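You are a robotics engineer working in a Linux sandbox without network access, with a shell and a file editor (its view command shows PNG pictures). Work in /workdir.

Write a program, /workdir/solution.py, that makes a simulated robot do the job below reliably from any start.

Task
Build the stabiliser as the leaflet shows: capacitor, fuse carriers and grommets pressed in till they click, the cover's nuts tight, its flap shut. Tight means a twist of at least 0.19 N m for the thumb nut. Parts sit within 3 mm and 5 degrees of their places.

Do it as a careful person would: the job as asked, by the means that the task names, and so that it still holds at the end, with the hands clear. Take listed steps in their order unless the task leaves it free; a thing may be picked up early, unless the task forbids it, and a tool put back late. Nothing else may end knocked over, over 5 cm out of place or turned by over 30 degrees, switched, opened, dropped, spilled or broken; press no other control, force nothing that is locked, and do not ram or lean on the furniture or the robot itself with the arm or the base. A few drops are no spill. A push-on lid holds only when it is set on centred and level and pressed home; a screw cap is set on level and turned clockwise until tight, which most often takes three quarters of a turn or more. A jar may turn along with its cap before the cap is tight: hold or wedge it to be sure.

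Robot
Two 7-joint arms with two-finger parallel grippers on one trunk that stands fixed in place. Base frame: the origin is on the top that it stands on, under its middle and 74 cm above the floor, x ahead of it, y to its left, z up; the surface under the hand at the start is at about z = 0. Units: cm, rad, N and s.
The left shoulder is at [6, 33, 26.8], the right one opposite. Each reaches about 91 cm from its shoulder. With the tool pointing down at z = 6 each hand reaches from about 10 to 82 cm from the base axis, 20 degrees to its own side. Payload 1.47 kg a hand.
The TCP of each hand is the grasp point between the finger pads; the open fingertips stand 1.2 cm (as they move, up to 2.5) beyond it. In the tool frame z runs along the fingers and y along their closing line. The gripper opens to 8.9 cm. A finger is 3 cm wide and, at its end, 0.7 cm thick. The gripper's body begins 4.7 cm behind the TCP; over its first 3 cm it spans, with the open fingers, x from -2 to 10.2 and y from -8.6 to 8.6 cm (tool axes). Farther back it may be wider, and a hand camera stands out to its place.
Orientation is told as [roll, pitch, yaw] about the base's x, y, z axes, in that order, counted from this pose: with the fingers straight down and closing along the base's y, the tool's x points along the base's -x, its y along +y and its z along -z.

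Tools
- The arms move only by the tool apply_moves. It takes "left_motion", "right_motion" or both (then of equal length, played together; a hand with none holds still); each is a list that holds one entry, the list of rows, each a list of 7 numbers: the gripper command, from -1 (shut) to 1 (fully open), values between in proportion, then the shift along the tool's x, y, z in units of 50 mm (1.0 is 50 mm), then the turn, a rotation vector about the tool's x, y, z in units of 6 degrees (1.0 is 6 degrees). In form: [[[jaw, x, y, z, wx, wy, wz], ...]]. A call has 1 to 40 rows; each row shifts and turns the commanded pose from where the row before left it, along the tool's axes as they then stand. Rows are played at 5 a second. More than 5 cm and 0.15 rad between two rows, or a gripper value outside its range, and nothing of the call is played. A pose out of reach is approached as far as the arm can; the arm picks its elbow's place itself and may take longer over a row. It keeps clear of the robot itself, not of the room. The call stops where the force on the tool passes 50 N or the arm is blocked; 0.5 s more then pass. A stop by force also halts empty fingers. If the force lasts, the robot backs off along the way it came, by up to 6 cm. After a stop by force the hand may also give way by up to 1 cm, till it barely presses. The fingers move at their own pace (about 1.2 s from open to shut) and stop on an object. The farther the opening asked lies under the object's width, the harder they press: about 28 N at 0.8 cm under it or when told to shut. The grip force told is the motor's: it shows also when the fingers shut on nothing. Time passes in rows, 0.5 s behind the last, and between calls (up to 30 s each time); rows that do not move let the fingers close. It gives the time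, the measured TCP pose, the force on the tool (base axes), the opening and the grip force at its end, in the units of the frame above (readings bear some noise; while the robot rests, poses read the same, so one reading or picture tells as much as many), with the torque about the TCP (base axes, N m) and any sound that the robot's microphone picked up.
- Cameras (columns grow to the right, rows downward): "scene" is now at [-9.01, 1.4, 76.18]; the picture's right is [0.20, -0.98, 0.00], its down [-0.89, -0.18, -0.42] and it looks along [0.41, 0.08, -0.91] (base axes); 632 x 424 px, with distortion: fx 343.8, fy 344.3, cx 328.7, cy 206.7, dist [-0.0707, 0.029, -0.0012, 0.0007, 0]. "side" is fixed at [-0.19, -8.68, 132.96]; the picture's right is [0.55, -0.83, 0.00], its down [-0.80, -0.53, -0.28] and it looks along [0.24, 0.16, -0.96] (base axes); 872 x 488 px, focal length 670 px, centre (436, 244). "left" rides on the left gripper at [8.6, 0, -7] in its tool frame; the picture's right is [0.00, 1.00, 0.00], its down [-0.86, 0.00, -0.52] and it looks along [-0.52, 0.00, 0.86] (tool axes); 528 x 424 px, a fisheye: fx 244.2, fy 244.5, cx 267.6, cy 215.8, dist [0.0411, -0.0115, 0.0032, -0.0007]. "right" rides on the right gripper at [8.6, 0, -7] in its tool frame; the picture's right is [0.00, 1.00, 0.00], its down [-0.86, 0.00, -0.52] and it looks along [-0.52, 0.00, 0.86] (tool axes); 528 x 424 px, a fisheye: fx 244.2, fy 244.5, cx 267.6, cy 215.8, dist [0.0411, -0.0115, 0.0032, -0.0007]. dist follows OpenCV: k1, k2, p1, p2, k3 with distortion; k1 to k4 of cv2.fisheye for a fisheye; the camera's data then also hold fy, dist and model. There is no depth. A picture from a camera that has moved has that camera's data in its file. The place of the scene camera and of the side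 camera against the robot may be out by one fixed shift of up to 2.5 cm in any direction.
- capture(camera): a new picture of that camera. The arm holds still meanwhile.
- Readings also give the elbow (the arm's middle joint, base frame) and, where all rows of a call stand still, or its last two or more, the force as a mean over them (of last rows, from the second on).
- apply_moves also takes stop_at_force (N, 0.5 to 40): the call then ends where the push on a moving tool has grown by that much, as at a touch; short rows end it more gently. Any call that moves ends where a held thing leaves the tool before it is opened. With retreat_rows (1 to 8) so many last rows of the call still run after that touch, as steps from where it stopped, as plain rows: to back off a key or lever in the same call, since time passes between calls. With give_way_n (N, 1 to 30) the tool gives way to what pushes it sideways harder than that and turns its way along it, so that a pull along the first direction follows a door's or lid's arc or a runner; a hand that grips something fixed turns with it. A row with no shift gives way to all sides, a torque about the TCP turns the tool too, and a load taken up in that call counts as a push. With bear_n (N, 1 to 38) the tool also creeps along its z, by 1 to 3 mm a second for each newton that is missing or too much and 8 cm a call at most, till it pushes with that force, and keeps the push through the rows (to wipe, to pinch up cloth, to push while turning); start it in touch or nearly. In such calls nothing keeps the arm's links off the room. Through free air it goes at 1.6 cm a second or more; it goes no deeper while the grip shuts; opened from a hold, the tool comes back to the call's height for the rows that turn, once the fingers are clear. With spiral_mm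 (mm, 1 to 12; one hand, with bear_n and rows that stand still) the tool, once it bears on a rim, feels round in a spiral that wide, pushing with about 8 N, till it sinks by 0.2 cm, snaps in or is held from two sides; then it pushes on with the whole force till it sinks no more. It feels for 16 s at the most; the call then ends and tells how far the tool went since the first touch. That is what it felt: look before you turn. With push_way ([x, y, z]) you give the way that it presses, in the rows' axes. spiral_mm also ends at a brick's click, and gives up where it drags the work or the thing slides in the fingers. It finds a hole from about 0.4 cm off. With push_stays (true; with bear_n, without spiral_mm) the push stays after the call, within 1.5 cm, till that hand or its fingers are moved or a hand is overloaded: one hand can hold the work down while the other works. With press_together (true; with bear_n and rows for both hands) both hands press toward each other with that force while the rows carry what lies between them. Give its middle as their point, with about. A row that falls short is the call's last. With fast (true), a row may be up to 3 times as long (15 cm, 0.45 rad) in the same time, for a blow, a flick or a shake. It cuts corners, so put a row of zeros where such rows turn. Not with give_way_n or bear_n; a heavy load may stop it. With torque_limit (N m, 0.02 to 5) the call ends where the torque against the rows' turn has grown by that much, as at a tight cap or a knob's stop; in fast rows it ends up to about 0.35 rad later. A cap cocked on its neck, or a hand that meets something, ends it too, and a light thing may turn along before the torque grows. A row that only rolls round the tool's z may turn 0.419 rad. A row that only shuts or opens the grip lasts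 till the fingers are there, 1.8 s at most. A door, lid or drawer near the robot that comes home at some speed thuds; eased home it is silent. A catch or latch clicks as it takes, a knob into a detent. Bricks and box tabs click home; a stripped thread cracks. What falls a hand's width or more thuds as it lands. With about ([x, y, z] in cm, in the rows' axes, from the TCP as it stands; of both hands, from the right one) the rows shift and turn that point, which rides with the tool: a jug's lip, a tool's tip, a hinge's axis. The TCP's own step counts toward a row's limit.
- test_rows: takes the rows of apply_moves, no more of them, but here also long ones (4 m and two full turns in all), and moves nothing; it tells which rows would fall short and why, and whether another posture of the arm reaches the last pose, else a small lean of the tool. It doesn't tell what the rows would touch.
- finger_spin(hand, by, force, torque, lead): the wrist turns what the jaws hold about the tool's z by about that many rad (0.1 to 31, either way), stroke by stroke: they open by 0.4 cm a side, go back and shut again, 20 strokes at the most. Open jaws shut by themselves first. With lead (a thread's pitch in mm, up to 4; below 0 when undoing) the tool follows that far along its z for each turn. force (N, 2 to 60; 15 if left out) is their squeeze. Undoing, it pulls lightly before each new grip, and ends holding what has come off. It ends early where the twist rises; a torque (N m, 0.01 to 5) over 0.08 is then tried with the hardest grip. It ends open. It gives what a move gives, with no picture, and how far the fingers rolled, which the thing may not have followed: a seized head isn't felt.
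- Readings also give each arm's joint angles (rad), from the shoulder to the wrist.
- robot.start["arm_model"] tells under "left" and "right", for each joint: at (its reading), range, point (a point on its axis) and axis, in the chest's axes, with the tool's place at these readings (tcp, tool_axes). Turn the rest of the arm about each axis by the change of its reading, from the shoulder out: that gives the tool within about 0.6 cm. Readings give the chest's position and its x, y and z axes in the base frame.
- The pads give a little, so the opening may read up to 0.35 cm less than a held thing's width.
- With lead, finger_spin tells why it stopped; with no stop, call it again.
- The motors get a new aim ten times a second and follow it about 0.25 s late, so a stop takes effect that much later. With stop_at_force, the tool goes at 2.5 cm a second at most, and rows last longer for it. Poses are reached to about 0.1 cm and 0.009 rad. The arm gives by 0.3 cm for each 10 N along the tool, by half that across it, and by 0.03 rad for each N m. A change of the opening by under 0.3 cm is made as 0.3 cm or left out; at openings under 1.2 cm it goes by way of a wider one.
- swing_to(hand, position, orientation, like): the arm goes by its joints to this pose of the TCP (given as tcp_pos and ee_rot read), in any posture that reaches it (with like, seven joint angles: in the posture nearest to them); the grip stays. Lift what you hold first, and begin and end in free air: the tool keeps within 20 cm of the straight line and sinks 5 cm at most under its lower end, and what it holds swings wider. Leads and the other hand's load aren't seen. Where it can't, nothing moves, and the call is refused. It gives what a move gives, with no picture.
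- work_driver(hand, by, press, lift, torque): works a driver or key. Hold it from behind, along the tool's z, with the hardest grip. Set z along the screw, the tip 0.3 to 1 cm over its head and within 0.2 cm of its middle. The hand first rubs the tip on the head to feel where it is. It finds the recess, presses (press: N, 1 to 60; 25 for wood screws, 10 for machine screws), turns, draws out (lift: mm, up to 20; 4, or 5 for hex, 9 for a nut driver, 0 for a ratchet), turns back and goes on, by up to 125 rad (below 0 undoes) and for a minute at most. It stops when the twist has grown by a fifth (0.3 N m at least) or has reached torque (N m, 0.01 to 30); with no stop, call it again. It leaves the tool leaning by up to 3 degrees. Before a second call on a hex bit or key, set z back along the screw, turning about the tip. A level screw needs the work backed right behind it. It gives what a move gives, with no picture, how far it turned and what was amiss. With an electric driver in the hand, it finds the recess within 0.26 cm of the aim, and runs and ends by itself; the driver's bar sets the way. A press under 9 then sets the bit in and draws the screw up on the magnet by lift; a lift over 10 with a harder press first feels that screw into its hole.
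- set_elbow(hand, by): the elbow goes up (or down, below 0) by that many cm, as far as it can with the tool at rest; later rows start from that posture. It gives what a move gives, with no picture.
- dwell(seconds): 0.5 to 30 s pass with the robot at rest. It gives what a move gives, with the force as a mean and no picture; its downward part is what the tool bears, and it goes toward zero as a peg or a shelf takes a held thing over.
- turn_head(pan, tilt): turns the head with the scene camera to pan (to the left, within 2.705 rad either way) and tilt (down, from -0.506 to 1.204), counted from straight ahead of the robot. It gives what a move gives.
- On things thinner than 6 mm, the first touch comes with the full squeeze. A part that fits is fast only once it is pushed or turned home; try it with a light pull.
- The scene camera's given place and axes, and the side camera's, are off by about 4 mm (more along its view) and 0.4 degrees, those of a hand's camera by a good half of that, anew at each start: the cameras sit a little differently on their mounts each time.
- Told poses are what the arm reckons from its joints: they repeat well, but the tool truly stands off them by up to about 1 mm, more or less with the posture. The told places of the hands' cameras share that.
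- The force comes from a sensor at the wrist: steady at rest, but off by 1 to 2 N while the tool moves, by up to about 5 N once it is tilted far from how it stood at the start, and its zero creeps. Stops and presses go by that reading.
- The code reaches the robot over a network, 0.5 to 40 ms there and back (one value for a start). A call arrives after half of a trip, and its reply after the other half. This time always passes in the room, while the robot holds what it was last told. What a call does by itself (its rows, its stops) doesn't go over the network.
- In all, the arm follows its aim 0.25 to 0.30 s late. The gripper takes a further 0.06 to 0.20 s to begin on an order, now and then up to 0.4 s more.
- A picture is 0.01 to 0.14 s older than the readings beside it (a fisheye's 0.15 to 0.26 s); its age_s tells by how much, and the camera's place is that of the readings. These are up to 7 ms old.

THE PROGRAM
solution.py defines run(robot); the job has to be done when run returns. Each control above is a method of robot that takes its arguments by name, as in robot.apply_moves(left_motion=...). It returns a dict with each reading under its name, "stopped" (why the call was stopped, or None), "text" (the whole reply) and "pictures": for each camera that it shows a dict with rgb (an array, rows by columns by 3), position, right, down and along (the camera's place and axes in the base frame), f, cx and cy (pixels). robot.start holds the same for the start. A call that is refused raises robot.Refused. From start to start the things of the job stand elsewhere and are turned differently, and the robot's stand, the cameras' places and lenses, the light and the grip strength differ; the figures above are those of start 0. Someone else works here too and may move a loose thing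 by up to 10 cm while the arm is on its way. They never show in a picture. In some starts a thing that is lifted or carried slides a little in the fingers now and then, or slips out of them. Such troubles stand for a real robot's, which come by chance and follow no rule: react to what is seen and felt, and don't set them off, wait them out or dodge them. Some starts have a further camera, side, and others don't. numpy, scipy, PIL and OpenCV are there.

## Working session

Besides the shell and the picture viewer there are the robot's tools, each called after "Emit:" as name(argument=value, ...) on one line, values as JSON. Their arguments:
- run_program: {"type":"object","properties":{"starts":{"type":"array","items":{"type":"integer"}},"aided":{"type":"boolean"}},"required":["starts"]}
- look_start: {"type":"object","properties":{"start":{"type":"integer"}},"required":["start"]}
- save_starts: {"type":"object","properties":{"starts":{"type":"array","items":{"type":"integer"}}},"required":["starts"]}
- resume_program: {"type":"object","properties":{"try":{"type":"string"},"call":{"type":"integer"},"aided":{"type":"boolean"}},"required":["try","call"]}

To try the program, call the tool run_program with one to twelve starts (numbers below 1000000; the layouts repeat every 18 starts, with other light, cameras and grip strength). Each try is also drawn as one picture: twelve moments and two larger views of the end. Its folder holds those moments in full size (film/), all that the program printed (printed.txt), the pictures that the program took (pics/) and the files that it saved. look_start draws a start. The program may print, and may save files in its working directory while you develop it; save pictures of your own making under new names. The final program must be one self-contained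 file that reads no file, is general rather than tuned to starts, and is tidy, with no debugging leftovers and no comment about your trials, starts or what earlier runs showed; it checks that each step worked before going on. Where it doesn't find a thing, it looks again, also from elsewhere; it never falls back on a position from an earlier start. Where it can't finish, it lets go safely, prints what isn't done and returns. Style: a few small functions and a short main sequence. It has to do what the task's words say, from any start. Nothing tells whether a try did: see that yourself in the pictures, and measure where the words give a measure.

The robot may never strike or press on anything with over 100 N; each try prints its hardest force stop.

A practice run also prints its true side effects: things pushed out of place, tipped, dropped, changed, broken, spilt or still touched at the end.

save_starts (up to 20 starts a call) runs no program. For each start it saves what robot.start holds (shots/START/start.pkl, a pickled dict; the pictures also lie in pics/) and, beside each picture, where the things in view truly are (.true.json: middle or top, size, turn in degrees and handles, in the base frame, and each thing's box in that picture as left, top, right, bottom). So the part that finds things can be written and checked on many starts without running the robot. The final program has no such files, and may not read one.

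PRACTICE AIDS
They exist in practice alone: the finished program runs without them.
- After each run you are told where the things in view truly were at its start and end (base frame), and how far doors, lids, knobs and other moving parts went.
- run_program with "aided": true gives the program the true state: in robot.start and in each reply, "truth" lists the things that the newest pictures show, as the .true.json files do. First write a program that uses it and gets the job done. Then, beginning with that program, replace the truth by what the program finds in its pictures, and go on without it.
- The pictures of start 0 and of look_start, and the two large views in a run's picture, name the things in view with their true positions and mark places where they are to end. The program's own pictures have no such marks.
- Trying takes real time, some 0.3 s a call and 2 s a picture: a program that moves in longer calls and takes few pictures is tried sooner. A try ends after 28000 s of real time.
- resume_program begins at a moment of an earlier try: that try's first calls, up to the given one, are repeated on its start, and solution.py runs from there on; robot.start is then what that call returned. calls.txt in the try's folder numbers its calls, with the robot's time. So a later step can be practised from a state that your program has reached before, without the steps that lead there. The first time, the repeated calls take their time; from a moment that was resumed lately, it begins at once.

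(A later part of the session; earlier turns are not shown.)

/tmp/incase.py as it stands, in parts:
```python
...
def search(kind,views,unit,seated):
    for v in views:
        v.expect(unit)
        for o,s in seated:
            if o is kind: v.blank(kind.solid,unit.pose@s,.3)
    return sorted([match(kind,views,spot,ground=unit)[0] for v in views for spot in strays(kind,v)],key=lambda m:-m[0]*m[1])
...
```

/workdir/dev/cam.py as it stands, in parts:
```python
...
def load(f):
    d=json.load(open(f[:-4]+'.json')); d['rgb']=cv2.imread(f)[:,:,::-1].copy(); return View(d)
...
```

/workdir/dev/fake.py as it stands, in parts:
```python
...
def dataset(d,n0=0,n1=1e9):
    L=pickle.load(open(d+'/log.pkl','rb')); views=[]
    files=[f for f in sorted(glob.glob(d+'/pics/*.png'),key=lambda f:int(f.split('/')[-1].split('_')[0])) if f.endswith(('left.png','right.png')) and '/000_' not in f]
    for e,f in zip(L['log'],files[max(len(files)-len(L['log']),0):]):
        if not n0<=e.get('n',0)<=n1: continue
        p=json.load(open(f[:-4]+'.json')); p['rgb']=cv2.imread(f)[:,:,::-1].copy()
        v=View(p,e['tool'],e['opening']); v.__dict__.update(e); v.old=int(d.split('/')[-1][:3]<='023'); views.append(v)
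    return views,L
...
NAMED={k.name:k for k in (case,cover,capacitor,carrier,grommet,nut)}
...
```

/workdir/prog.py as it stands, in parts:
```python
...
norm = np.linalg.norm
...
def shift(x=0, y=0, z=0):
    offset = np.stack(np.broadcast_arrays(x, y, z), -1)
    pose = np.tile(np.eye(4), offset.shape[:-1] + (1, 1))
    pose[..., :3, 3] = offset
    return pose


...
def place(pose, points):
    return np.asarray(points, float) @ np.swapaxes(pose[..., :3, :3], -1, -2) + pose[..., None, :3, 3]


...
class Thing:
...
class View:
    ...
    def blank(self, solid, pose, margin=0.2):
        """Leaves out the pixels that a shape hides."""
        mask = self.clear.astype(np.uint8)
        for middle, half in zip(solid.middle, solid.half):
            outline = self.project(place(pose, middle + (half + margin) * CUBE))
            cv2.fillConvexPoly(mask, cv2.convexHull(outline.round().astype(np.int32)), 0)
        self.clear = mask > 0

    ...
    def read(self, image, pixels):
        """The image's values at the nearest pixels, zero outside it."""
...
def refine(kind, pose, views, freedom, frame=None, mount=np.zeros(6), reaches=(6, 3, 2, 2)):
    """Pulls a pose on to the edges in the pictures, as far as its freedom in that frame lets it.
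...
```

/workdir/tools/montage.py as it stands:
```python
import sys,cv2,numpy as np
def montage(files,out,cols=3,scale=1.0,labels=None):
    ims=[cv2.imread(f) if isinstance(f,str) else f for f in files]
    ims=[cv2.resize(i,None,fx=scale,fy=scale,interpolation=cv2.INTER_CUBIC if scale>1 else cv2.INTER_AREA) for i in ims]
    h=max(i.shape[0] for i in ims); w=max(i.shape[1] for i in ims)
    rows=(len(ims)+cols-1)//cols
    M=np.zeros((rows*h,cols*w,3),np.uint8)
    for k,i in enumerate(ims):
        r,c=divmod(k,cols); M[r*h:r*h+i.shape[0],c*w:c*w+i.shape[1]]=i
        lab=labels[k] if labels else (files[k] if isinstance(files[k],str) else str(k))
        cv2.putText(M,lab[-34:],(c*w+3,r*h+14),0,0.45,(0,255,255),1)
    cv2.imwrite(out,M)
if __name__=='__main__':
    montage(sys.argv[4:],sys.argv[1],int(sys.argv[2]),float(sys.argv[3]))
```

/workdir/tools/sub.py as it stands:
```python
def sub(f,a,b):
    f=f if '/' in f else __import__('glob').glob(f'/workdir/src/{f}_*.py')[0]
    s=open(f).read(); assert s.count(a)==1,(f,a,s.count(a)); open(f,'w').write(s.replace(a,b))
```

```bash
cd /workdir && cat dev/fake.py; ls runs | tail -12
```

```text
import sys,pickle; sys.path[:0]=['/workdir','/workdir/dev','/workdir/tools']
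from prog import *
from montage import montage
np.set_printoptions(precision=2,suppress=True,linewidth=170)
class Fake:
    class Refused(Exception): pass
    def __init__(s,n): s.start=pickle.load(open(f'/workdir/shots/{n}/start.pkl','rb'))
def setup(n):
    r=Fake(n); room=Room(); L,R=Arm(r,'left',room),Arm(r,'right',room); L.other,R.other=R,L
    return r,room,L,R
def teleport(*arms):
    def travel(s,goal,joints):
        route=s.route(joints); print('  travel',s.side,origin(goal),joints,'vias',len(route)-1); s.joints=joints; s.pose=goal; s.parked=False
    Arm.travel=travel
import glob,json
def dataset(d,n0=0,n1=1e9):
    L=pickle.load(open(d+'/log.pkl','rb')); views=[]
    files=[f for f in sorted(glob.glob(d+'/pics/*.png'),key=lambda f:int(f.split('/')[-1].split('_')[0])) if f.endswith(('left.png','right.png')) and '/000_' not in f]
    for e,f in zip(L['log'],files[max(len(files)-len(L['log']),0):]):
        if not n0<=e.get('n',0)<=n1: continue
        p=json.load(open(f[:-4]+'.json')); p['rgb']=cv2.imread(f)[:,:,::-1].copy()
        v=View(p,e['tool'],e['opening']); v.__dict__.update(e); v.old=int(d.split('/')[-1][:3]<='023'); views.append(v)
    return views,L
def gam(im,g=.65): return (255*(np.clip(im,0,255)/255.)**g).astype(np.uint8)[:,:,::-1].copy()
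def hmap(h,s=3,top=12):
    im=cv2.applyColorMap((np.clip(h/top,0,1)*255).astype(np.uint8),cv2.COLORMAP_TURBO)[::-1,::-1]; return cv2.resize(im,None,fx=s,fy=s,interpolation=0)
KIND={'stabiliser case':'case','painted cover':'cover','capacitor':'capacitor','fuse carrier':'carrier','cable grommet':'grommet','thumb nut':'nut'}
KIND={k:globals()[v] for k,v in KIND.items()}
def datasets(pat="01[23]*"):
    for d in sorted(glob.glob("/workdir/runs/"+pat)):
        try: views,L=dataset(d)
        except FileNotFoundError: continue
        yield d.split('/')[-1],views,L
def overlay(kind,pose,v,r=None,s=300,reach=2):
    c=place(pose,[kind.solid.centre])[0]; p=v.project(c); R=int((r or kind.size*1.25)*244/norm(origin(v.pose)-c))
    p=np.round(p); im=cv2.resize(gam(cv2.getRectSubPix(v.rgb,(2*R+1,2*R+1),tuple(map(float,p)))),(s,s),interpolation=cv2.INTER_CUBIC); k=s/(2*R+1)
    pts,ac,tg=trace(kind,pose,v,reach); px=v.project(place(pose,pts))
    for a,b in zip(px,tg):
        cv2.circle(im,tuple(np.round(((a-p+R+.5)*k-.5)*16).astype(int)),16,(0,0,255) if norm(a-b)>1 else (255,0,255),-1,cv2.LINE_AA,4)
    return im
def sheet(ims,n,f='v/m.png'):
    ims=list(ims)+[ims[0]*0]*(-len(ims)%n); cv2.imwrite('/workdir/'+f,np.vstack([np.hstack(ims[i:i+n]) for i in range(0,len(ims),n)]))
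def label(im,t): cv2.putText(im,t,(3,14),0,.45,(0,255,255),1,cv2.LINE_AA); return im
FLAT_=np.array([1,1,.01,.001,.001,.3]); MOUNT_=np.array([.2,.2,.3,.004,.004,.004])
def calibrated():
    f='/tmp/mounts.pkl'
    import os
    M=pickle.load(open(f,'rb')) if os.path.exists(f) else {}
    for d,views,L in datasets():
        sv=[v for v in views if v.tag=='survey']
        for side in('left','right'):
            if (d,side) not in M:
                sp=spots(case,sv,1)[0]
                vs=[v for v in views if v.tag=='stabiliser case' and v.side==side]
                pose=match(case,vs,sp)[0][2]; vs+=best_views(case,[v for v in sv if v.side==side],sp,2)
                pose=shift(*origin(pose)[:2])@turn('z',np.degrees(np.arctan2(pose[1,0],pose[0,0])))
                M[d,side]=refine(case,pose,vs,FLAT_,mount=MOUNT_,reaches=(8,6,3,2,2))[2]; pickle.dump(M,open(f,'wb'))
        for v in views: v.pose=v.told@M[d,v.side]
        yield d,views,L
def closeviews(views,L,name):
    ts=[t for t in L['truth'] if t['name']==name]
    for t in ts:
        vs=[v for v in views if v.tag==name and min(ts,key=lambda u:norm(v.project(np.array(u['centre']))-v.centre-[0,-30])) is t]
        if vs: yield t,vs
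def world(d,views):
    r,room,A,B=setup(int(d.split('start')[1])%18); arms=[A,B]
    sv=[v for v in views if v.tag=='survey']; room.find_walls(sv,.5)
    for arm in arms:
        places = shift(arm.points[0, 0] + np.array([[20], [28]]), arm.points[0, 1] * np.array([1, 1.25]), 50)
        joints, cost = arm.postures(chain(places, around(8), DOWN)); arm.home=arm.joints=joints[cost.argmin()]
    room.redraw(sv); room.carve(*views)
    sp=spots(case,sv,1)[0]; room.unit=Thing(case,refine(case,match(case,best_views(case,sv,sp),sp)[0][2],best_views(case,sv,sp),FLAT)[0]); room.clear(CASE,room.unit.pose,1.3)
    for s in room.fixtures: room.clear(s,np.eye(4),1)
    return room,arms,sv
def gname(h): return f"w{h[0]}l{np.degrees(np.arccos(-h[1][2,2])):.0f}{'u' if h[1][2,0]>.01 else 'd' if h[1][2,0]<-.01 else ''}"
def worst(room,tool,opening):
    b=gripper(opening).balls(); c=place(tool,b[:,:3]); g=np.array([room.gap(c[i:i+1],b[i:i+1,3]) for i in range(len(b))]); k=g.argmin()
    return f"{g[k]:.2f} ball {b[k]} at {c[k]} (case {place(inv(room.unit.pose),c[k:k+1])[0]})"
def explain(arms,kind,P,play=1.4,lim=-1.5):
    room=arms[0].room
    for w,g in kind.holds:
        Ts=chain(P,kind.turns,g); Ts=Ts[(Ts[:,2,2]<-.45)&(abs(Ts[:,2,1])<.3)]
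        if not len(Ts): continue
        b=gripper(w+play).balls(); gp=np.min([room.gap(place(shift(z=z)@Ts,b[:,:3]),b[:,3]) for z in (0,1.5,4)],0); T=Ts[gp.argmax()]
        if gp.max()>lim: print('  ',gname((w,g)),f'{gp.max():.2f}',worst(room,T,w+play).split('(')[0],[a.postures(shift(z=RISE)@T[None],T[None])[1] for a in arms])
def why(arm,T):
    st=T[None]; self=arm
    rate=Arm.rate; got=[]
    def r(s,j,re): got.append((j,re)); return rate(s,j,re)
    Arm.rate=r; arm.postures(st); Arm.rate=rate
    J,R=got[0]; seen=[]
    for j,re in zip(J,R):
        if not re or any(abs(j-k).max()<.3 for k in seen): continue
        seen.append(j); joints=j[None]
        balls = gripper(4.0).balls(1.5)
        body, tips = self.body(joints), place(self.frames(joints)[:, 7] @ self.tool, balls[:, :3])
        centres, radii = np.concatenate([body, tips], 1), np.r_[self.radii, balls[:, 3]]
        outer, inner = np.r_[self.link >= 6, np.ones(len(balls), bool)], self.link <= 2
        other, palm = self.other, gripper(OPEN).balls(3)
        theirs = np.vstack([other.body(other.home), place(other.frames(other.home)[7] @ other.tool, palm[:, :3])])
        gaps = [self.room.gap(body[:, ~inner], self.radii[~inner]), (self.room.wall_distance(body) - self.radii).min(1),
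                between(centres, radii, theirs[None], np.r_[other.radii, palm[:, 3]] + 1),
                between(centres[:, outer], radii[outer], body[:, inner], self.radii[inner])]
        print('   ',arm.side,j,f'slack {arm.slack(j):.2f} room/wall/other/self',np.ravel(gaps))
def runviews(d,n0=0,n1=1e9):
    views,L=dataset('/workdir/runs/'+d,n0,n1)
    return views,L
NAMED={k.name:k for k in (case,cover,capacitor,carrier,grommet,nut)}
def crop(v,c,r,s=250):
    p=v.project(np.array(c,float)); R=int(r*244/norm(origin(v.pose)-c)); return cv2.resize(gam(cv2.getRectSubPix(v.rgb,(2*R+1,2*R+1),tuple(map(float,np.round(p))))),(s,s),interpolation=cv2.INTER_CUBIC)
def full(n):
    kind=case
    seats=[a[1:] for a in PARTS.values()]
    for k,s in seats[:n]: kind=kind.joined(k,s)
    return kind
def unitkind(v):
    return next(k for k in FULL if len(k.solid.pieces)>=v.joined+getattr(v,'old',0))
FULL=[full(n) for n in range(9)]
def truepose(v,name='stabiliser case'):
    t=[t for t in v.truth if t['name']==name][0]; return shift(*t['centre'][:2])@turn('z',t['yaw'])
def rel(a,b):
    d=step_of(inv(a)@b); return np.r_[d[:3],np.degrees(d[3:])]
def parts(self,joints,hand=None):
    balls = self.hand() if hand is None else hand
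    body, tips = self.body(joints), place(self.frames(joints)[:, 7] @ self.tool, balls[:, :3])
    centres, radii = np.concatenate([body, tips], 1), np.r_[self.radii, balls[:, 3]]
    outer, inner = np.r_[self.link >= 6, np.ones(len(balls), bool)], self.link <= 2
    other, palm = self.other, gripper(OPEN).balls(3); posture=other.joints
    theirs = np.vstack([other.body(posture), place(other.frames(posture)[7] @ other.tool, palm[:, :3])])
    return dict(room=self.room.gap(body[:, ~inner], self.radii[~inner]),wall=(self.room.wall_distance(body) - self.radii).min(1),other=between(centres, radii, theirs[None], np.r_[other.radii, palm[:, 3]] + 1),
                self=between(centres[:, outer], radii[outer], body[:, inner], self.radii[inner]),hand=self.room.gap(tips, balls[:, 3]))
def noway(pat):
    a,goal,j=pickle.load(open(glob.glob('/workdir/runs/'+pat)[0],'rb')); a.room.index(); return a,goal,j
def scene(d,n0,n1):
    """room as of the views between two calls"""
    import re
    views,L=runviews(d,n0,n1); r,room,A,B=setup(int(d.split('start')[1])%18); arms=[A,B]
    room.right,room.back=[float(x) for x in re.findall(r'find_walls \S+ (\S+) (\S+)',open(f'/workdir/runs/{d}/log.txt').read())[-1]]
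    for arm in arms:
        places = shift(arm.points[0, 0] + np.array([[20], [28]]), arm.points[0, 1] * np.array([1, 1.25]), 50)
        joints, cost = arm.postures(chain(places, around(8), DOWN)); arm.home=arm.joints=joints[cost.argmin()]
    vs=[v for v in views if n0<=v.n<=n1 and v.caller=='look']
    room.redraw(vs[:10]); room.unit=Thing(unitkind(vs[-1]),vs[-1].unit); room.clear(room.unit.kind.solid,room.unit.pose,1.3)
    for s in room.fixtures: room.clear(s,np.eye(4),1)
    room.carve(*vs[10:]); room.seated=SEATS[:[len(k.solid.pieces) for k in FULL].index(len(room.unit.kind.solid.pieces))]
    return room,arms,vs
import re
def calls(d,pat):
    out=[];last=0
    for l in open(f'/workdir/runs/{d}/log.txt'):
        m=re.match(r'#(\d+)',l)
        if m: last=int(m[1])
        if re.search(pat,l): out.append(last)
    return out
def surveyed(d,n):
    """scene of the last survey before call n, with the looks since"""
    s=[c for c in calls(d,'find_walls') if c<=n][-1]; L=pickle.load(open(f'/workdir/runs/{d}/log.pkl','rb')); looks=[e['n'] for e in L['log'] if e['n']<=s and e['caller']=='look'][-10:]
    return scene(d,looks[0],n)
SEATS=[a[1:] for a in PARTS.values()]
023_start17
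023_start7
023_start8
024_start36
024_start39
024_start44
024_start45
024_start46
024_start47
024_start50
024_start52
024_start53
```

```bash
cd /workdir
cat > /tmp/hold.py <<'E'
from fake import *
import glob
for d in sorted(glob.glob('/workdir/runs/02[1-4]_*')):
    L=pickle.load(open(d+'/log.pkl','rb'))['log']
    txt=open(d+'/log.txt').read().split('\n')
    out=[]
    for e in L:
        if e['held'] and e['caller']=='check_hold':
            name,pose=e['held']; k=NAMED[name]
            c=place(e['tool']@pose,[k.solid.centre])[0]
            ts=[t for t in e['truth'] if name.split()[-1] in t['name']]
            if not ts: continue
            t=min(ts,key=lambda t:norm(np.array(t['centre'])-c))
            dv=(np.array(t['centre'])-c)@e['tool'][:3,:3]
            i=[i for i,l in enumerate(txt) if l.startswith(f"#{e['n']} ")][0]
            m=re.search(r'share=(\S+) moved=(\[[^]]*\]) (\[[^]]*\])',txt[i+1])
            if k is cover: continue
            mv=np.array(m[2][1:-1].split(),float)
            if norm(dv)>.2 or norm(mv)>.3: print(d[-12:],e['n'],name,'true-prior',dv,'tilt',t.get('tilt'),'fit',m[1],m[2],m[3])
E
tools/py /tmp/hold.py
```

```text
s/021_start0 209 fuse carrier true-prior [0.14 0.01 0.08] tilt 90 fit 0.58 [-0.37 -0.    0.22] [ 0.   6.6 -0. ]
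s/021_start0 577 grommet true-prior [ 0.04  0.06 -0.01] tilt 0 fit 0.35 [0.35 0.02 0.03] [ -0.1 -10.2   0. ]
s/021_start0 616 grommet true-prior [ 0.03  0.03 -0.  ] tilt 0 fit 0.43 [ 0.41 -0.01 -0.01] [ 0.2 -8.8  0. ]
s/021_start0 867 grommet true-prior [ 0.01 -0.02  0.3 ] tilt 0 fit 0.47 [ 0.04 -0.02  0.01] [ 0.2  2.3 -0.1]
s/021_start0 1024 grommet true-prior [-0.14 -0.01  0.29] tilt 8 fit 0.49 [0.18 0.   0.03] [-0. -3.  0.]
s/021_start0 1108 grommet true-prior [ 0.16  0.03 -0.11] tilt 1 fit 0.55 [ 0.36  0.   -0.03] [ 0.2 -8.  -0.1]
s/021_start0 1270 grommet true-prior [ 0.11 -0.06 -0.09] tilt 11 fit 0.54 [-0.43  0.02  0.06] [-0.  12.   0.1]
s/021_start0 1563 grommet true-prior [-0.01  0.01 -0.03] tilt 1 fit 0.52 [0.36 0.01 0.04] [ -0.1 -11.7   0. ]
s/021_start0 1805 grommet true-prior [ 0.05 -0.   -0.03] tilt 1 fit 0.52 [0.43 0.02 0.03] [ -0.  -10.4   0. ]
/021_start10 264 fuse carrier true-prior [ 0.02 -0.04  0.22] tilt 2 fit 0.77 [ 0.16  0.03 -0.02] [-0.3 -0.6  0.1]
/021_start10 388 grommet true-prior [ 0.18 -0.13  0.17] tilt 0 fit 0.43 [ 0.09  0.04 -0.02] [-0.4  0.6  0. ]
/021_start13 144 fuse carrier true-prior [-0.04  0.01 -0.12] tilt 90 fit 0.74 [-0.6   0.    0.21] [-0.1  3.8  0.1]
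/021_start13 191 grommet true-prior [-0.06  0.04  0.04] tilt 1 fit 0.57 [-0.56  0.01 -0.06] [ 0.  11.6  0. ]
/021_start13 386 grommet true-prior [ 0.06 -0.1   0.1 ] tilt 12 fit 0.62 [ 0.35 -0.   -0.01] [ 0.1 -5.4  0. ]
s/021_start2 223 grommet true-prior [ 0.22  0.09 -0.12] tilt 0 fit 0.43 [0.03 0.04 0.03] [0.  0.  0.1]
s/021_start5 944 fuse carrier true-prior [-0.09  0.05 -0.05] tilt 90 fit 0.46 [-0.32  0.1   0.04] [ 0.  -2.5  0. ]
s/021_start6 266 grommet true-prior [ 0.14 -0.11 -0.1 ] tilt 1 fit 0.51 [ 0.06 -0.03 -0.02] [ 0.3 -0.  -0. ]
s/021_start6 491 grommet true-prior [-0.12 -0.16  0.05] tilt 12 fit 0.52 [ 0.22 -0.06  0.  ] [  0.2 -11.4  -0. ]
s/021_start9 97 fuse carrier true-prior [-7.33 -5.1   4.7 ] tilt 90 fit 0.72 [-0.13 -0.01  0.12] [-0.1 -1.4  0.1]
s/021_start9 118 fuse carrier true-prior [16.99  5.44  1.79] tilt 180 fit 0.92 [-0.15 -0.    0.03] [-0.   1.3  0. ]
s/023_start1 80 capacitor true-prior [-0.02  0.01 -0.08] tilt 0 fit 0.59 [ 0.27  0.01 -0.47] [-0.1 -1.6 -0. ]
s/023_start1 274 grommet true-prior [0.07 0.02 0.28] tilt 0 fit 0.43 [-0.33 -0.05  0.47] [ 0.3  0.7 -0.2]
/023_start11 691 fuse carrier true-prior [-0.79  0.01 -0.86] tilt 180 fit 0.52 [-0.15  0.01  0.24] [-0.3 -2.9  0.2]
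/023_start12 621 fuse carrier true-prior [0.26 0.05 0.17] tilt 4 fit 0.83 [0.15 0.03 0.21] [-0.2  2.9  0.1]
/023_start12 699 fuse carrier true-prior [0.41 0.02 0.48] tilt 3 fit 0.17 [ 0.11  0.03 -0.24] [-0.2 -1.2  0. ]
/023_start12 707 fuse carrier true-prior [0.43 0.06 0.46] tilt 4 fit 0.12 [-0.08  0.02 -0.11] [-0.2  0.1  0.1]
/023_start12 715 fuse carrier true-prior [0.4  0.05 0.51] tilt 3 fit 0.19 [ 0.15  0.03 -0.08] [-0.2 -0.4  0. ]
/023_start14 185 capacitor true-prior [-0.02 -0.02 -0.02] tilt 0 fit 0.49 [ 0.49 -0.01 -0.51] [ 0.  -8.4 -0. ]
/023_start16 78 capacitor true-prior [ 0.03 -0.06  0.03] tilt 0 fit 0.54 [-0.21  0.01  0.23] [-0.1 -5.4  0. ]
s/023_start7 75 capacitor true-prior [ 0.02  0.   -0.05] tilt 0 fit 0.53 [-0.24  0.03  0.36] [-0.  -5.4  0. ]
s/023_start7 211 fuse carrier true-prior [ 0.1  -0.03 -0.02] tilt 0 fit 0.81 [-0.31 -0.    0.2 ] [-0.   3.2 -0. ]
s/023_start7 450 grommet true-prior [0.21 0.04 0.14] tilt 0 fit 0.75 [0.07 0.01 0.25] [-0.1  0.3  0. ]
s/023_start7 460 grommet true-prior [ 0.19 -0.04  0.19] tilt 0 fit 0.77 [0.08 0.02 0.27] [-0.1 -0.2  0.1]
/024_start36 127 capacitor true-prior [ 0.06 -0.05 -0.01] tilt 0 fit 0.54 [ 0.34  0.01 -0.11] [-0.1 -4.2  0. ]
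/024_start36 300 grommet true-prior [-0.05 -0.04  0.34] tilt 0 fit 0.66 [-0.14  0.02  0.44] [ 0.  -2.2  0.2]
/024_start39 129 capacitor true-prior [ 0.02  0.03 -0.07] tilt 0 fit 0.66 [-0.18  0.03  0.31] [-0.4 -5.5 -0. ]
/024_start39 337 grommet true-prior [ 0.05  0.02 -0.08] tilt 1 fit 0.55 [-0.38  0.02  0.44] [ 0.  -1.2  0.1]
/024_start39 347 grommet true-prior [ 0.49  0.01 -0.49] tilt 0 fit 0.59 [ 0.04  0.01 -0.01] [0.1 0.2 0. ]
/024_start39 357 grommet true-prior [ 0.46 -0.04 -0.37] tilt 1 fit 0.60 [-0.18  0.    0.29] [0.1 1.6 0.1]
/024_start39 427 grommet true-prior [-0.03  0.04  0.22] tilt 0 fit 0.60 [-0.48  0.04  0.78] [-0.2 -0.6  0.2]
/024_start39 437 grommet true-prior [ 0.49 -0.06 -0.58] tilt 0 fit 0.60 [-0.14 -0.01  0.14] [-0.  -0.5  0. ]
/024_start39 447 grommet true-prior [ 0.55 -0.04 -0.63] tilt 0 fit 0.58 [-0.12  0.01  0.12] [-0.1 -0.3  0.1]
/024_start39 511 grommet true-prior [0.08 0.02 0.01] tilt 0 fit 0.48 [-0.42  0.06  0.52] [-0.3 -0.7  0.1]
/024_start39 540 grommet true-prior [ 0.01 -0.03  0.31] tilt 0 fit 0.47 [-0.51  0.02  0.86] [-0.1  0.   0.1]
/024_start44 167 fuse carrier true-prior [ 0.05  0.03 -0.04] tilt 0 fit 0.72 [-0.32  0.    0.1 ] [-0.1  2.8  0.1]
/024_start44 269 grommet true-prior [-0.05  0.06  0.03] tilt 0 fit 0.45 [ 0.15  0.04 -0.38] [-0.2  0.8  0.1]
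/024_start45 883 thumb nut true-prior [-0.01 -0.06  0.02] tilt 0 fit 0.86 [-0.29  0.01  0.14] [-0.   1.4  0. ]
/024_start46 252 fuse carrier true-prior [-0.06 -0.03  0.05] tilt 2 fit 0.74 [-0.32  0.04  0.38] [-0.4  1.4  0.2]
/024_start46 290 grommet true-prior [ 0.07  0.04 -0.08] tilt 1 fit 0.60 [-0.51  0.    0.58] [ 0.4  0.2 -0.1]
/024_start46 300 grommet true-prior [ 0.55 -0.04 -0.66] tilt 1 fit 0.61 [-0.18  0.01  0.14] [ 0.1  0.2 -0.1]
/024_start46 310 grommet true-prior [ 0.54  0.07 -0.68] tilt 0 fit 0.56 [-0.09  0.02  0.03] [ 0.3 -0.1 -0.1]
/024_start46 381 grommet true-prior [-0.07  0.05 -0.  ] tilt 0 fit 0.52 [-0.32  0.03  0.21] [ 0.   0.3 -0.1]
/024_start46 391 grommet true-prior [ 0.33 -0.02 -0.28] tilt 0 fit 0.57 [0.02 0.01 0.03] [-0.   0.3 -0.1]
/024_start46 401 grommet true-prior [ 0.27 -0.05 -0.28] tilt 0 fit 0.60 [-0.08  0.02  0.12] [-0.1  0.  -0. ]
/024_start46 465 grommet true-prior [-0.08  0.02  0.  ] tilt 0 fit 0.44 [-0.3   0.05  0.23] [ 0.1 -0.1 -0. ]
/024_start46 491 grommet true-prior [-0.01  0.06  0.01] tilt 1 fit 0.41 [-0.44  0.02  0.48] [ 0.1 -0.1 -0. ]
/024_start47 229 grommet true-prior [ 0.12 -0.02  0.03] tilt 1 fit 0.59 [-0.44  0.02  0.62] [ 0.2 -0.5  0.1]
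/024_start47 239 grommet true-prior [ 0.56 -0.01 -0.63] tilt 1 fit 0.56 [-0.01  0.01 -0.03] [-0.   0.1  0.1]
/024_start47 249 grommet true-prior [ 0.62 -0.02 -0.63] tilt 1 fit 0.55 [-0.02 -0.03  0.05] [ 0.1 -0.1  0.1]
/024_start47 344 grommet true-prior [ 0.1  -0.02 -0.02] tilt 0 fit 0.44 [-0.21  0.02  0.26] [ 0.  -0.8  0. ]
/024_start47 431 thumb nut true-prior [-0.02 -0.03 -0.01] tilt 1 fit 0.82 [-0.22 -0.    0.22] [-0.   0.3 -0. ]
/024_start50 207 grommet true-prior [-0.02 -0.03 -0.04] tilt 1 fit 0.52 [-0.39  0.06  0.41] [ 0.1  0.3 -0. ]
/024_start50 217 grommet true-prior [ 0.42 -0.07 -0.4 ] tilt 1 fit 0.51 [-0.1   0.02  0.06] [ 0.  -0.1 -0.1]
/024_start50 227 grommet true-prior [ 0.38 -0.02 -0.45] tilt 1 fit 0.49 [-0.2  -0.    0.18] [ 0.3 -0.2 -0.1]
/024_start50 295 grommet true-prior [-0.01 -0.02 -0.06] tilt 0 fit 0.45 [-0.23  0.02  0.23] [-0.  -1.9  0.2]
/024_start50 452 grommet true-prior [-0.03 -0.    0.01] tilt 0 fit 0.39 [ 0.13  0.03 -0.42] [-0.   0.5 -0. ]
/024_start52 405 fuse carrier true-prior [-0.04  0.06  0.34] tilt 4 fit 0.80 [-0.1  -0.    0.41] [ 0.1 -2.  -0.1]
/024_start52 485 grommet true-prior [0.05 0.01 0.18] tilt 0 fit 0.49 [-0.26  0.01  0.33] [ 0.1  1.2 -0.1]
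/024_start52 510 grommet true-prior [ 0.06 -0.06  0.02] tilt 0 fit 0.63 [-0.35 -0.    0.34] [ 0.2 -0.9 -0. ]
/024_start52 520 grommet true-prior [ 0.39 -0.03 -0.35] tilt 0 fit 0.46 [ 0.1   0.03 -0.1 ] [0.1 0.3 0.1]
/024_start52 530 grommet true-prior [ 0.42  0.   -0.38] tilt 0 fit 0.40 [ 0.1   0.02 -0.12] [0.1 1.  0. ]
```

```bash
cd /workdir && cat > /tmp/hold2.py <<'E'
from fake import *
import glob,collections
R=collections.defaultdict(list)
for d in sorted(glob.glob('/workdir/runs/02[1-4]_*')):
    L=pickle.load(open(d+'/log.pkl','rb'))['log']
    ns=[e['n'] for e in L if e['held'] and e['caller']=='check_hold']
    for n in ns:
        try: v=dataset(d,n,n)[0][0]
        except Exception as ex: continue
        name,pose=v.held; k=NAMED[name]
        P0=v.tool@pose; c=place(P0,[k.solid.centre])[0]
        ts=[t for t in v.truth if name.split()[-1] in t['name']]
        if not ts: continue
        t=min(ts,key=lambda t:norm(np.array(t['centre'])-c)); dv=np.array(t['centre'])-c
        if k is cover: dv=dv*0
        if norm(dv[:2])>.25: continue
        p,share,_=refine(k,P0,[v],np.array([.03,.03,.4,.005,.005,.005]),reaches=(9,6,3,2))
        mv=Thing(k,p).centre-c
        R[name].append((dv[2],mv[2],share,norm(mv[:2])))
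        if abs(dv[2])>.17 or abs(mv[2]-dv[2])>.17: print(d[-12:],n,name,dv,'fit',mv,f'{share:.2f}')
for k,r in R.items():
    r=np.array(r); print(k,len(r),'err mean %.2f sd %.2f'%((r[:,1]-r[:,0]).mean(),(r[:,1]-r[:,0]).std()),'share',np.percentile(r[:,2],[5,50,95]),'lat',r[:,3].max())
E
tools/py /tmp/hold2.py
```

```text
s/021_start0 230 fuse carrier [0.04 0.04 0.17] fit [ 0.01 -0.02  0.19] 0.80
s/021_start0 831 grommet [ 0.05 -0.04 -0.01] fit [ 0.02  0.   -0.3 ] 0.37
s/021_start0 867 grommet [-0.02  0.01 -0.3 ] fit [-0.03  0.   -0.23] 0.41
s/021_start0 1024 grommet [-0.01 -0.1  -0.31] fit [ 0.01 -0.01 -0.15] 0.42
s/021_start0 1108 grommet [0.04 0.16 0.11] fit [-0.01  0.   -0.28] 0.41
s/021_start0 1355 grommet [-0.01  0.05  0.07] fit [-0.02 -0.   -0.21] 0.39
s/021_start0 1511 grommet [-0.09  0.08  0.  ] fit [ 0.   -0.   -0.25] 0.35
s/021_start0 1563 grommet [ 0.01 -0.01  0.03] fit [ 0.01 -0.   -0.17] 0.36
s/021_start0 1805 grommet [-0.    0.05  0.03] fit [ 0.03  0.   -0.4 ] 0.29
s/021_start0 2000 grommet [0.01 0.02 0.02] fit [ 0.03  0.04 -0.17] 0.52
s/021_start0 2055 grommet [ 0.02 -0.12 -0.05] fit [ 0.01 -0.03 -0.38] 0.48
s/021_start0 2119 cover [-0. -0. -0.] fit [ 0.04 -0.02 -0.57] 0.23
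s/021_start0 2125 cover [-0. -0. -0.] fit [-0.04 -0.04 -0.29] 0.62
/021_start10 388 grommet [-0.12  0.19 -0.17] fit [ 0.03 -0.   -0.39] 0.26
s/021_start2 138 fuse carrier [ 0.02 -0.07  0.11] fit [ 0.04 -0.03  0.74] 0.56
s/021_start2 223 grommet [ 0.12 -0.2   0.12] fit [-0.03 -0.03 -0.07] 0.44
s/021_start5 944 fuse carrier [ 0.05 -0.09  0.05] fit [ 0.06 -0.01  0.29] 0.55
s/021_start5 1032 grommet [ 0.03  0.07 -0.05] fit [-0.03 -0.01  0.17] 0.45
s/021_start6 228 grommet [-0.05  0.04  0.06] fit [ 0.03 -0.04  0.23] 0.46
s/021_start6 491 grommet [-0.13  0.16  0.02] fit [0.01 0.05 0.26] 0.61
s/021_start6 583 grommet [-0.07  0.07  0.02] fit [-0.04  0.03  0.5 ] 0.51
s/023_start1 80 capacitor [0.03 0.03 0.07] fit [-0.    0.03  0.31] 0.53
s/023_start1 274 grommet [-0.05 -0.05 -0.28] fit [ 0.06 -0.01 -0.2 ] 0.37
/023_start11 691 fuse carrier [-0.01 -0.04  1.17] fit [0.07 0.01 0.01] 0.34
/023_start12 621 fuse carrier [ 0.05  0.06 -0.3 ] fit [ 0.04  0.01 -0.32] 0.71
/023_start12 699 fuse carrier [ 0.03  0.06 -0.62] fit [0.03 0.   0.12] 0.16
/023_start12 707 fuse carrier [ 0.07  0.09 -0.62] fit [ 0.03 -0.    0.16] 0.13
/023_start12 715 fuse carrier [ 0.05  0.02 -0.65] fit [ 0.04  0.   -0.01] 0.21
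/023_start14 185 capacitor [ 0.01 -0.03  0.02] fit [-0.03  0.    0.2 ] 0.34
s/023_start7 450 grommet [-0.06 -0.09 -0.23] fit [-0.02  0.01 -0.24] 0.78
s/023_start7 460 grommet [ 0.03 -0.06 -0.26] fit [-0.02  0.01 -0.25] 0.78
/024_start36 300 grommet [-0.06 -0.02 -0.34] fit [ 0.01 -0.02 -0.25] 0.46
/024_start39 427 grommet [ 0.04 -0.03 -0.22] fit [ 0.05 -0.02 -0.31] 0.46
/024_start39 540 grommet [-0.03  0.   -0.31] fit [ 0.02 -0.   -0.2 ] 0.40
/024_start44 269 grommet [ 0.07 -0.04 -0.01] fit [0.05 0.02 0.18] 0.37
/024_start50 452 grommet [ 0.02  0.02 -0.01] fit [-0.03  0.    0.3 ] 0.40
/024_start52 405 fuse carrier [ 0.23  0.   -0.26] fit [ 0.04 -0.02 -0.13] 0.63
/024_start52 485 grommet [ 0.05 -0.02 -0.18] fit [-0.01 -0.02 -0.15] 0.47
capacitor 34 err mean 0.05 sd 0.06 share [0.4  0.55 0.65] lat 0.09119856123788457
fuse carrier 67 err mean 0.05 sd 0.23 share [0.35 0.76 0.86] lat 0.07384640293498737
grommet 67 err mean -0.02 sd 0.16 share [0.29 0.43 0.64] lat 0.06719638596911069
cover 18 err mean -0.01 sd 0.17 share [0.29 0.72 0.88] lat 0.10970377605568762
thumb nut 29 err mean -0.01 sd 0.05 share [0.57 0.75 0.83] lat 0.07907064410759157
```

```bash
cd /workdir && PYTHONPATH=tools python - <<'E'
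from sub import sub
sub('h','''# How far a part may slide and turn in the fingers, in the tool's axes.
IN_HAND = np.array([0.4, 0.03, 0.4, 0.005, 0.03, 0.005])
''','''# How far a fit may move a part that is held: if it slides in the fingers, it slides down.
SAG = np.array([0.03, 0.03, 0.4, 0.005, 0.005, 0.005])
''')
sub('h','''    pose, share, _ = refine(held.kind, arm.pose @ held.pose, [view], IN_HAND, arm.pose, reaches=(9, 6, 3, 2))
    seen = Thing(held.kind, inv(arm.pose) @ pose)
    if share > 0.5 and norm(seen.centre - held.centre) > 0.35:
        arm.held = seen
    view.blank(held.kind.solid, arm.pose @ arm.held.pose, 0.4)
''','''    pose = arm.pose @ held.pose
    seen, share, _ = refine(held.kind, pose, [view], SAG, reaches=(9, 6, 3, 2))
    if share > 0.6:
        held.pose = inv(arm.pose) @ shift(z=seen[2, 3] - pose[2, 3]) @ pose
    view.blank(held.kind.solid, arm.pose @ held.pose, 0.4)
''')
E
tools/lg 024 900 | head -120
```

```text
#### 024_start36
press_in capacitor call 4;MOVE;o 0.39 +
press_in fuse carrier call 136;o 0.63 +;push
press_in fuse carrier call 197;o 1.19 s0.54 +;push
press_in grommet call 255;o 1.39 +
press_in grommet call 284;o 2.82 x0.77 +
put_on cover call 309;o 1.42 s0.53 -;o 1.39 s0.63 -;o 1.69 s0.04 +
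screw_on thumb nut call 350;o 1.22 s0.62 +
screw_on thumb nut call 409;incase none;!no thumb nut is to be seen<find;incase none;!NoWay no arm can get there<first_of;snatch 3.7;!the thumb nut has moved<pick;!nw x3;!NoWay no arm can get there<first_of;!no thumb nut is to be seen<find;!NoWay the arm met something<travel;!nw;incase none;!the fingers met something<pick;!NoWay no arm can get there<first_of;snatch 3.7;!the thumb nut has moved<pick;incase none;!NoWay no arm can get there<first_of;snatch 3.8;!the thumb nut has moved<pick;!the fingers met something<pick;incase none;o 1.18 s0.54 +
shut_flap  call 783;== END call 795;

#### 024_start39
press_in capacitor call 4;!the fingers missed the capacitor<pick;incase none;o 1.20 s-0.19 +
press_in fuse carrier call 138;!NoWay no arm can get there<first_of;snatch 7.2;REF it found no way there; no x8;!nw;o 0.71 +
press_in fuse carrier call 199;!NoWay no arm can get there<first_of;snatch 4.6;!the part slipped out of the fingers<take;incase none;o 1.18 s0.53 +
press_in grommet call 321;o 2.52 x2.51 x2.51 x2.51 -;o 2.66 x2.63 x2.63 x2.63 -;o 2.63 x2.62 x2.62 x2.61 -;!the grommet does not go in<offer;incase none;o 2.39 x2.37 x2.37 x2.37 -;o 2.38 x2.37 x2.37 x2.37 -;o 2.37 x2.38 x2.38 x2.38 -;!the grommet does not go in<offer;o 1.44 +
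press_in grommet call 520;!nw x14;o 3.27 y0.71 +
put_on cover call 550;!the part slipped out of the fingers<take;incase none;o 0.02 +
screw_on thumb nut call 626;o 0.67 +
screw_on thumb nut call 685;o 1.15 s0.57 +
shut_flap  call 714;== END call 728;

#### 024_start44
press_in capacitor call 4;MOVE;o 1.33 s0.11 +
press_in fuse carrier call 129;o 0.57 +
press_in fuse carrier call 178;o 0.56 +
press_in grommet call 223;o 1.43 +
press_in grommet call 252;o 1.55 +
put_on cover call 278;o 1.32 s-0.12 +
screw_on thumb nut call 302;o 1.18 s0.62 +
screw_on thumb nut call 361;o 1.20 s0.62 +
shut_flap  call 389;== END call 400;

#### 024_start45
press_in capacitor call 4;o 1.61 s1.30 -;o 1.60 s0.10 +
press_in fuse carrier call 93;!the fingers met something<pick;incase none;!NoWay no arm can get there<first_of;snatch 3.9;!the fingers missed the fuse carrier<pick x2;incase none;!NoWay no arm can get there<first_of;snatch 2.8;!NoWay no arm can get there<first_of;snatch 2.4;!NoWay no arm can get there<first_of;snatch 2.3;!NoWay no arm can get there<first_of;snatch 2.4;!NoWay no arm can get there<first_of;snatch 2.5;!NoWay no arm can get there<first_of;snatch 2.4;!the part slipped out of the fingers<take;!NoWay no arm can get there<first_of;snatch 3.9;!NoWay no arm can get there<first_of;snatch 4.0;!the fingers missed the fuse carrier<pick;incase none;!the part slipped out of the fingers<take;o 0.58 +;push
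press_in fuse carrier call 567;!NoWay no arm can get there<first_of;snatch 2.3;!the part slipped out of the fingers<take;incase none;!NoWay no arm can get there<first_of;snatch 2.4;!NoWay no arm can get there<first_of;snatch 2.3;!NoWay no arm can get there<first_of;snatch 2.4;!NoWay no arm can get there<first_of;snatch 2.4;!the part slipped out of the fingers<take;o 0.57 +
press_in grommet call 760;o 2.67 x0.08 +
press_in grommet call 788;o 1.38 +
put_on cover call 812;o -0.04 +
screw_on thumb nut call 834;o 0.63 +
screw_on thumb nut call 892;o 1.24 s0.50 +
shut_flap  call 918;== END call 929;

#### 024_start46
press_in capacitor call 4;MOVE;o 0.30 +
press_in fuse carrier call 132;!the part slipped out of the fingers<take;incase none;o 0.61 +
press_in fuse carrier call 234;o 1.00 s0.44 +;push
press_in grommet call 273;o 2.36 x2.36 x2.36 x2.36 -;o 2.36 x2.35 x2.35 x2.36 -;o 2.38 x2.36 x2.36 x2.36 -;!the grommet does not go in<offer;incase none;o 2.75 x2.75 x2.75 x2.75 -;o 2.75 x2.73 x2.73 x2.73 -;o 2.75 x2.75 x2.75 x2.75 -;!the grommet does not go in<offer;o 1.46 +
press_in grommet call 474;o 1.39 +
put_on cover call 501;o 0.56 s-0.11 +
screw_on thumb nut call 528;o 0.63 +
screw_on thumb nut call 586;o 1.21 s0.61 +
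shut_flap  call 613;== END call 624;

#### 024_start47
press_in capacitor call 4;MOVE;o 0.13 +
press_in fuse carrier call 134;o 1.16 s0.57 +;push
press_in fuse carrier call 172;o 1.01 s0.32 +;push
press_in grommet call 213;o 2.38 x2.39 x2.39 x2.39 -;o 2.41 x2.40 x2.40 x2.40 -;o 2.39 x2.38 x2.38 x2.38 -;!the grommet does not go in<offer;incase none;o 1.41 +
press_in grommet call 328;o 1.46 +
put_on cover call 354;o 1.61 s0.04 +
screw_on thumb nut call 380;o 1.16 s0.28 +
screw_on thumb nut call 441;o 0.65 +
shut_flap  call 468;== END call 479;

#### 024_start50
press_in capacitor call 4;o 0.27 +
press_in fuse carrier call 84;o 1.07 s0.53 +;push
press_in fuse carrier call 142;o 0.64 +
press_in grommet call 189;o 2.56 x2.55 x2.55 x2.55 -;o 2.60 x2.55 x2.55 x2.55 -;o 2.55 x2.55 x2.54 x2.54 -;!the grommet does not go in<offer;incase none;o 1.50 +
press_in grommet call 306;!there is no room to put in the grommet<choose;incase none;!there is no room to put in the grommet<choose;MOVE;o 3.13 y0.75 +
put_on cover call 463;!nw;!NoWay no arm can get there<first_of;incase [12.43 -8.74 17.51];!NoWay no arm can get there<first_of;snatch NONE;!NoWay no arm can get there<first_of;o -0.04 +
screw_on thumb nut call 578;o 1.22 s0.60 +
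screw_on thumb nut call 637;incase none;!NoWay the arm met something<travel x2;o 1.18 s0.46 +
shut_flap  call 707;== END call 718;

#### 024_start52
press_in capacitor call 4;MOVE;o 0.29 +
press_in fuse carrier call 133;!the part slipped out of the fingers<take;incase none;!the part slipped out of the fingers<take;!the fingers missed the fuse carrier<pick;incase none;o 1.20 s0.58 +
press_in fuse carrier call 331;!the part slipped out of the fingers<take;incase none;o 0.60 +
press_in grommet call 414;!the part slipped out of the fingers<take;incase none;o 1.55 +
press_in grommet call 494;o 2.66 x2.63 x2.63 x2.63 -;o 2.64 x2.60 x2.60 x2.60 -;o 2.64 x2.63 x2.64 x2.64 -;!the grommet does not go in<offer;incase none;o 1.43 +
put_on cover call 609;o 1.76 s0.02 +
screw_on thumb nut call 633;!the part slipped out of the fingers<take;incase none;o 0.65 +
screw_on thumb nut call 746;incase none;!no thumb nut is to be seen<find;incase none;!NoWay no arm can get there<first_of;snatch 3.9;!the fingers missed the thumb nut<pick;!NoWay no arm can get there<first_of;snatch inf;!NoWay no arm can get there<first_of;incase none;!no thumb nut is to be seen<find;incase none;!no thumb nut is to be seen<find;incase none;!NoWay no arm can get there<first_of;snatch 4.6;!the fingers missed the thumb nut<pick;incase none;!no thumb nut is to be seen<find;incase none;!nw;REF it found no way there; no x8;!nw;!no thumb nut is to be seen<find;Stopped: no thumb nut is to be seen. Not done: thumb nut 2, flap.;== END call 1174;

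#### 024_start53
press_in capacitor call 4;o 1.42 s-0.02 +
press_in fuse carrier call 89;!nw;!NoWay no arm can get there<first_of;snatch 7.0;!the fingers missed the fuse carrier<pick;incase none;o 0.52 +
press_in fuse carrier call 184;!nw x4;o 0.53 +
press_in grommet call 234;o 1.60 +
press_in grommet call 261;o 1.46 +
put_on cover call 289;o -0.03 +
screw_on thumb nut call 313;o 1.10 s0.23 +;!the nut slides over the thread<screw_on;incase none;o 0.59 +
screw_on thumb nut call 438;!nw;o 1.17 s0.61 +
shut_flap  call 486;!NoWay no arm can get there<first_of x8;Stopped: no arm can get there. Not done: flap.;== END call 718;
```

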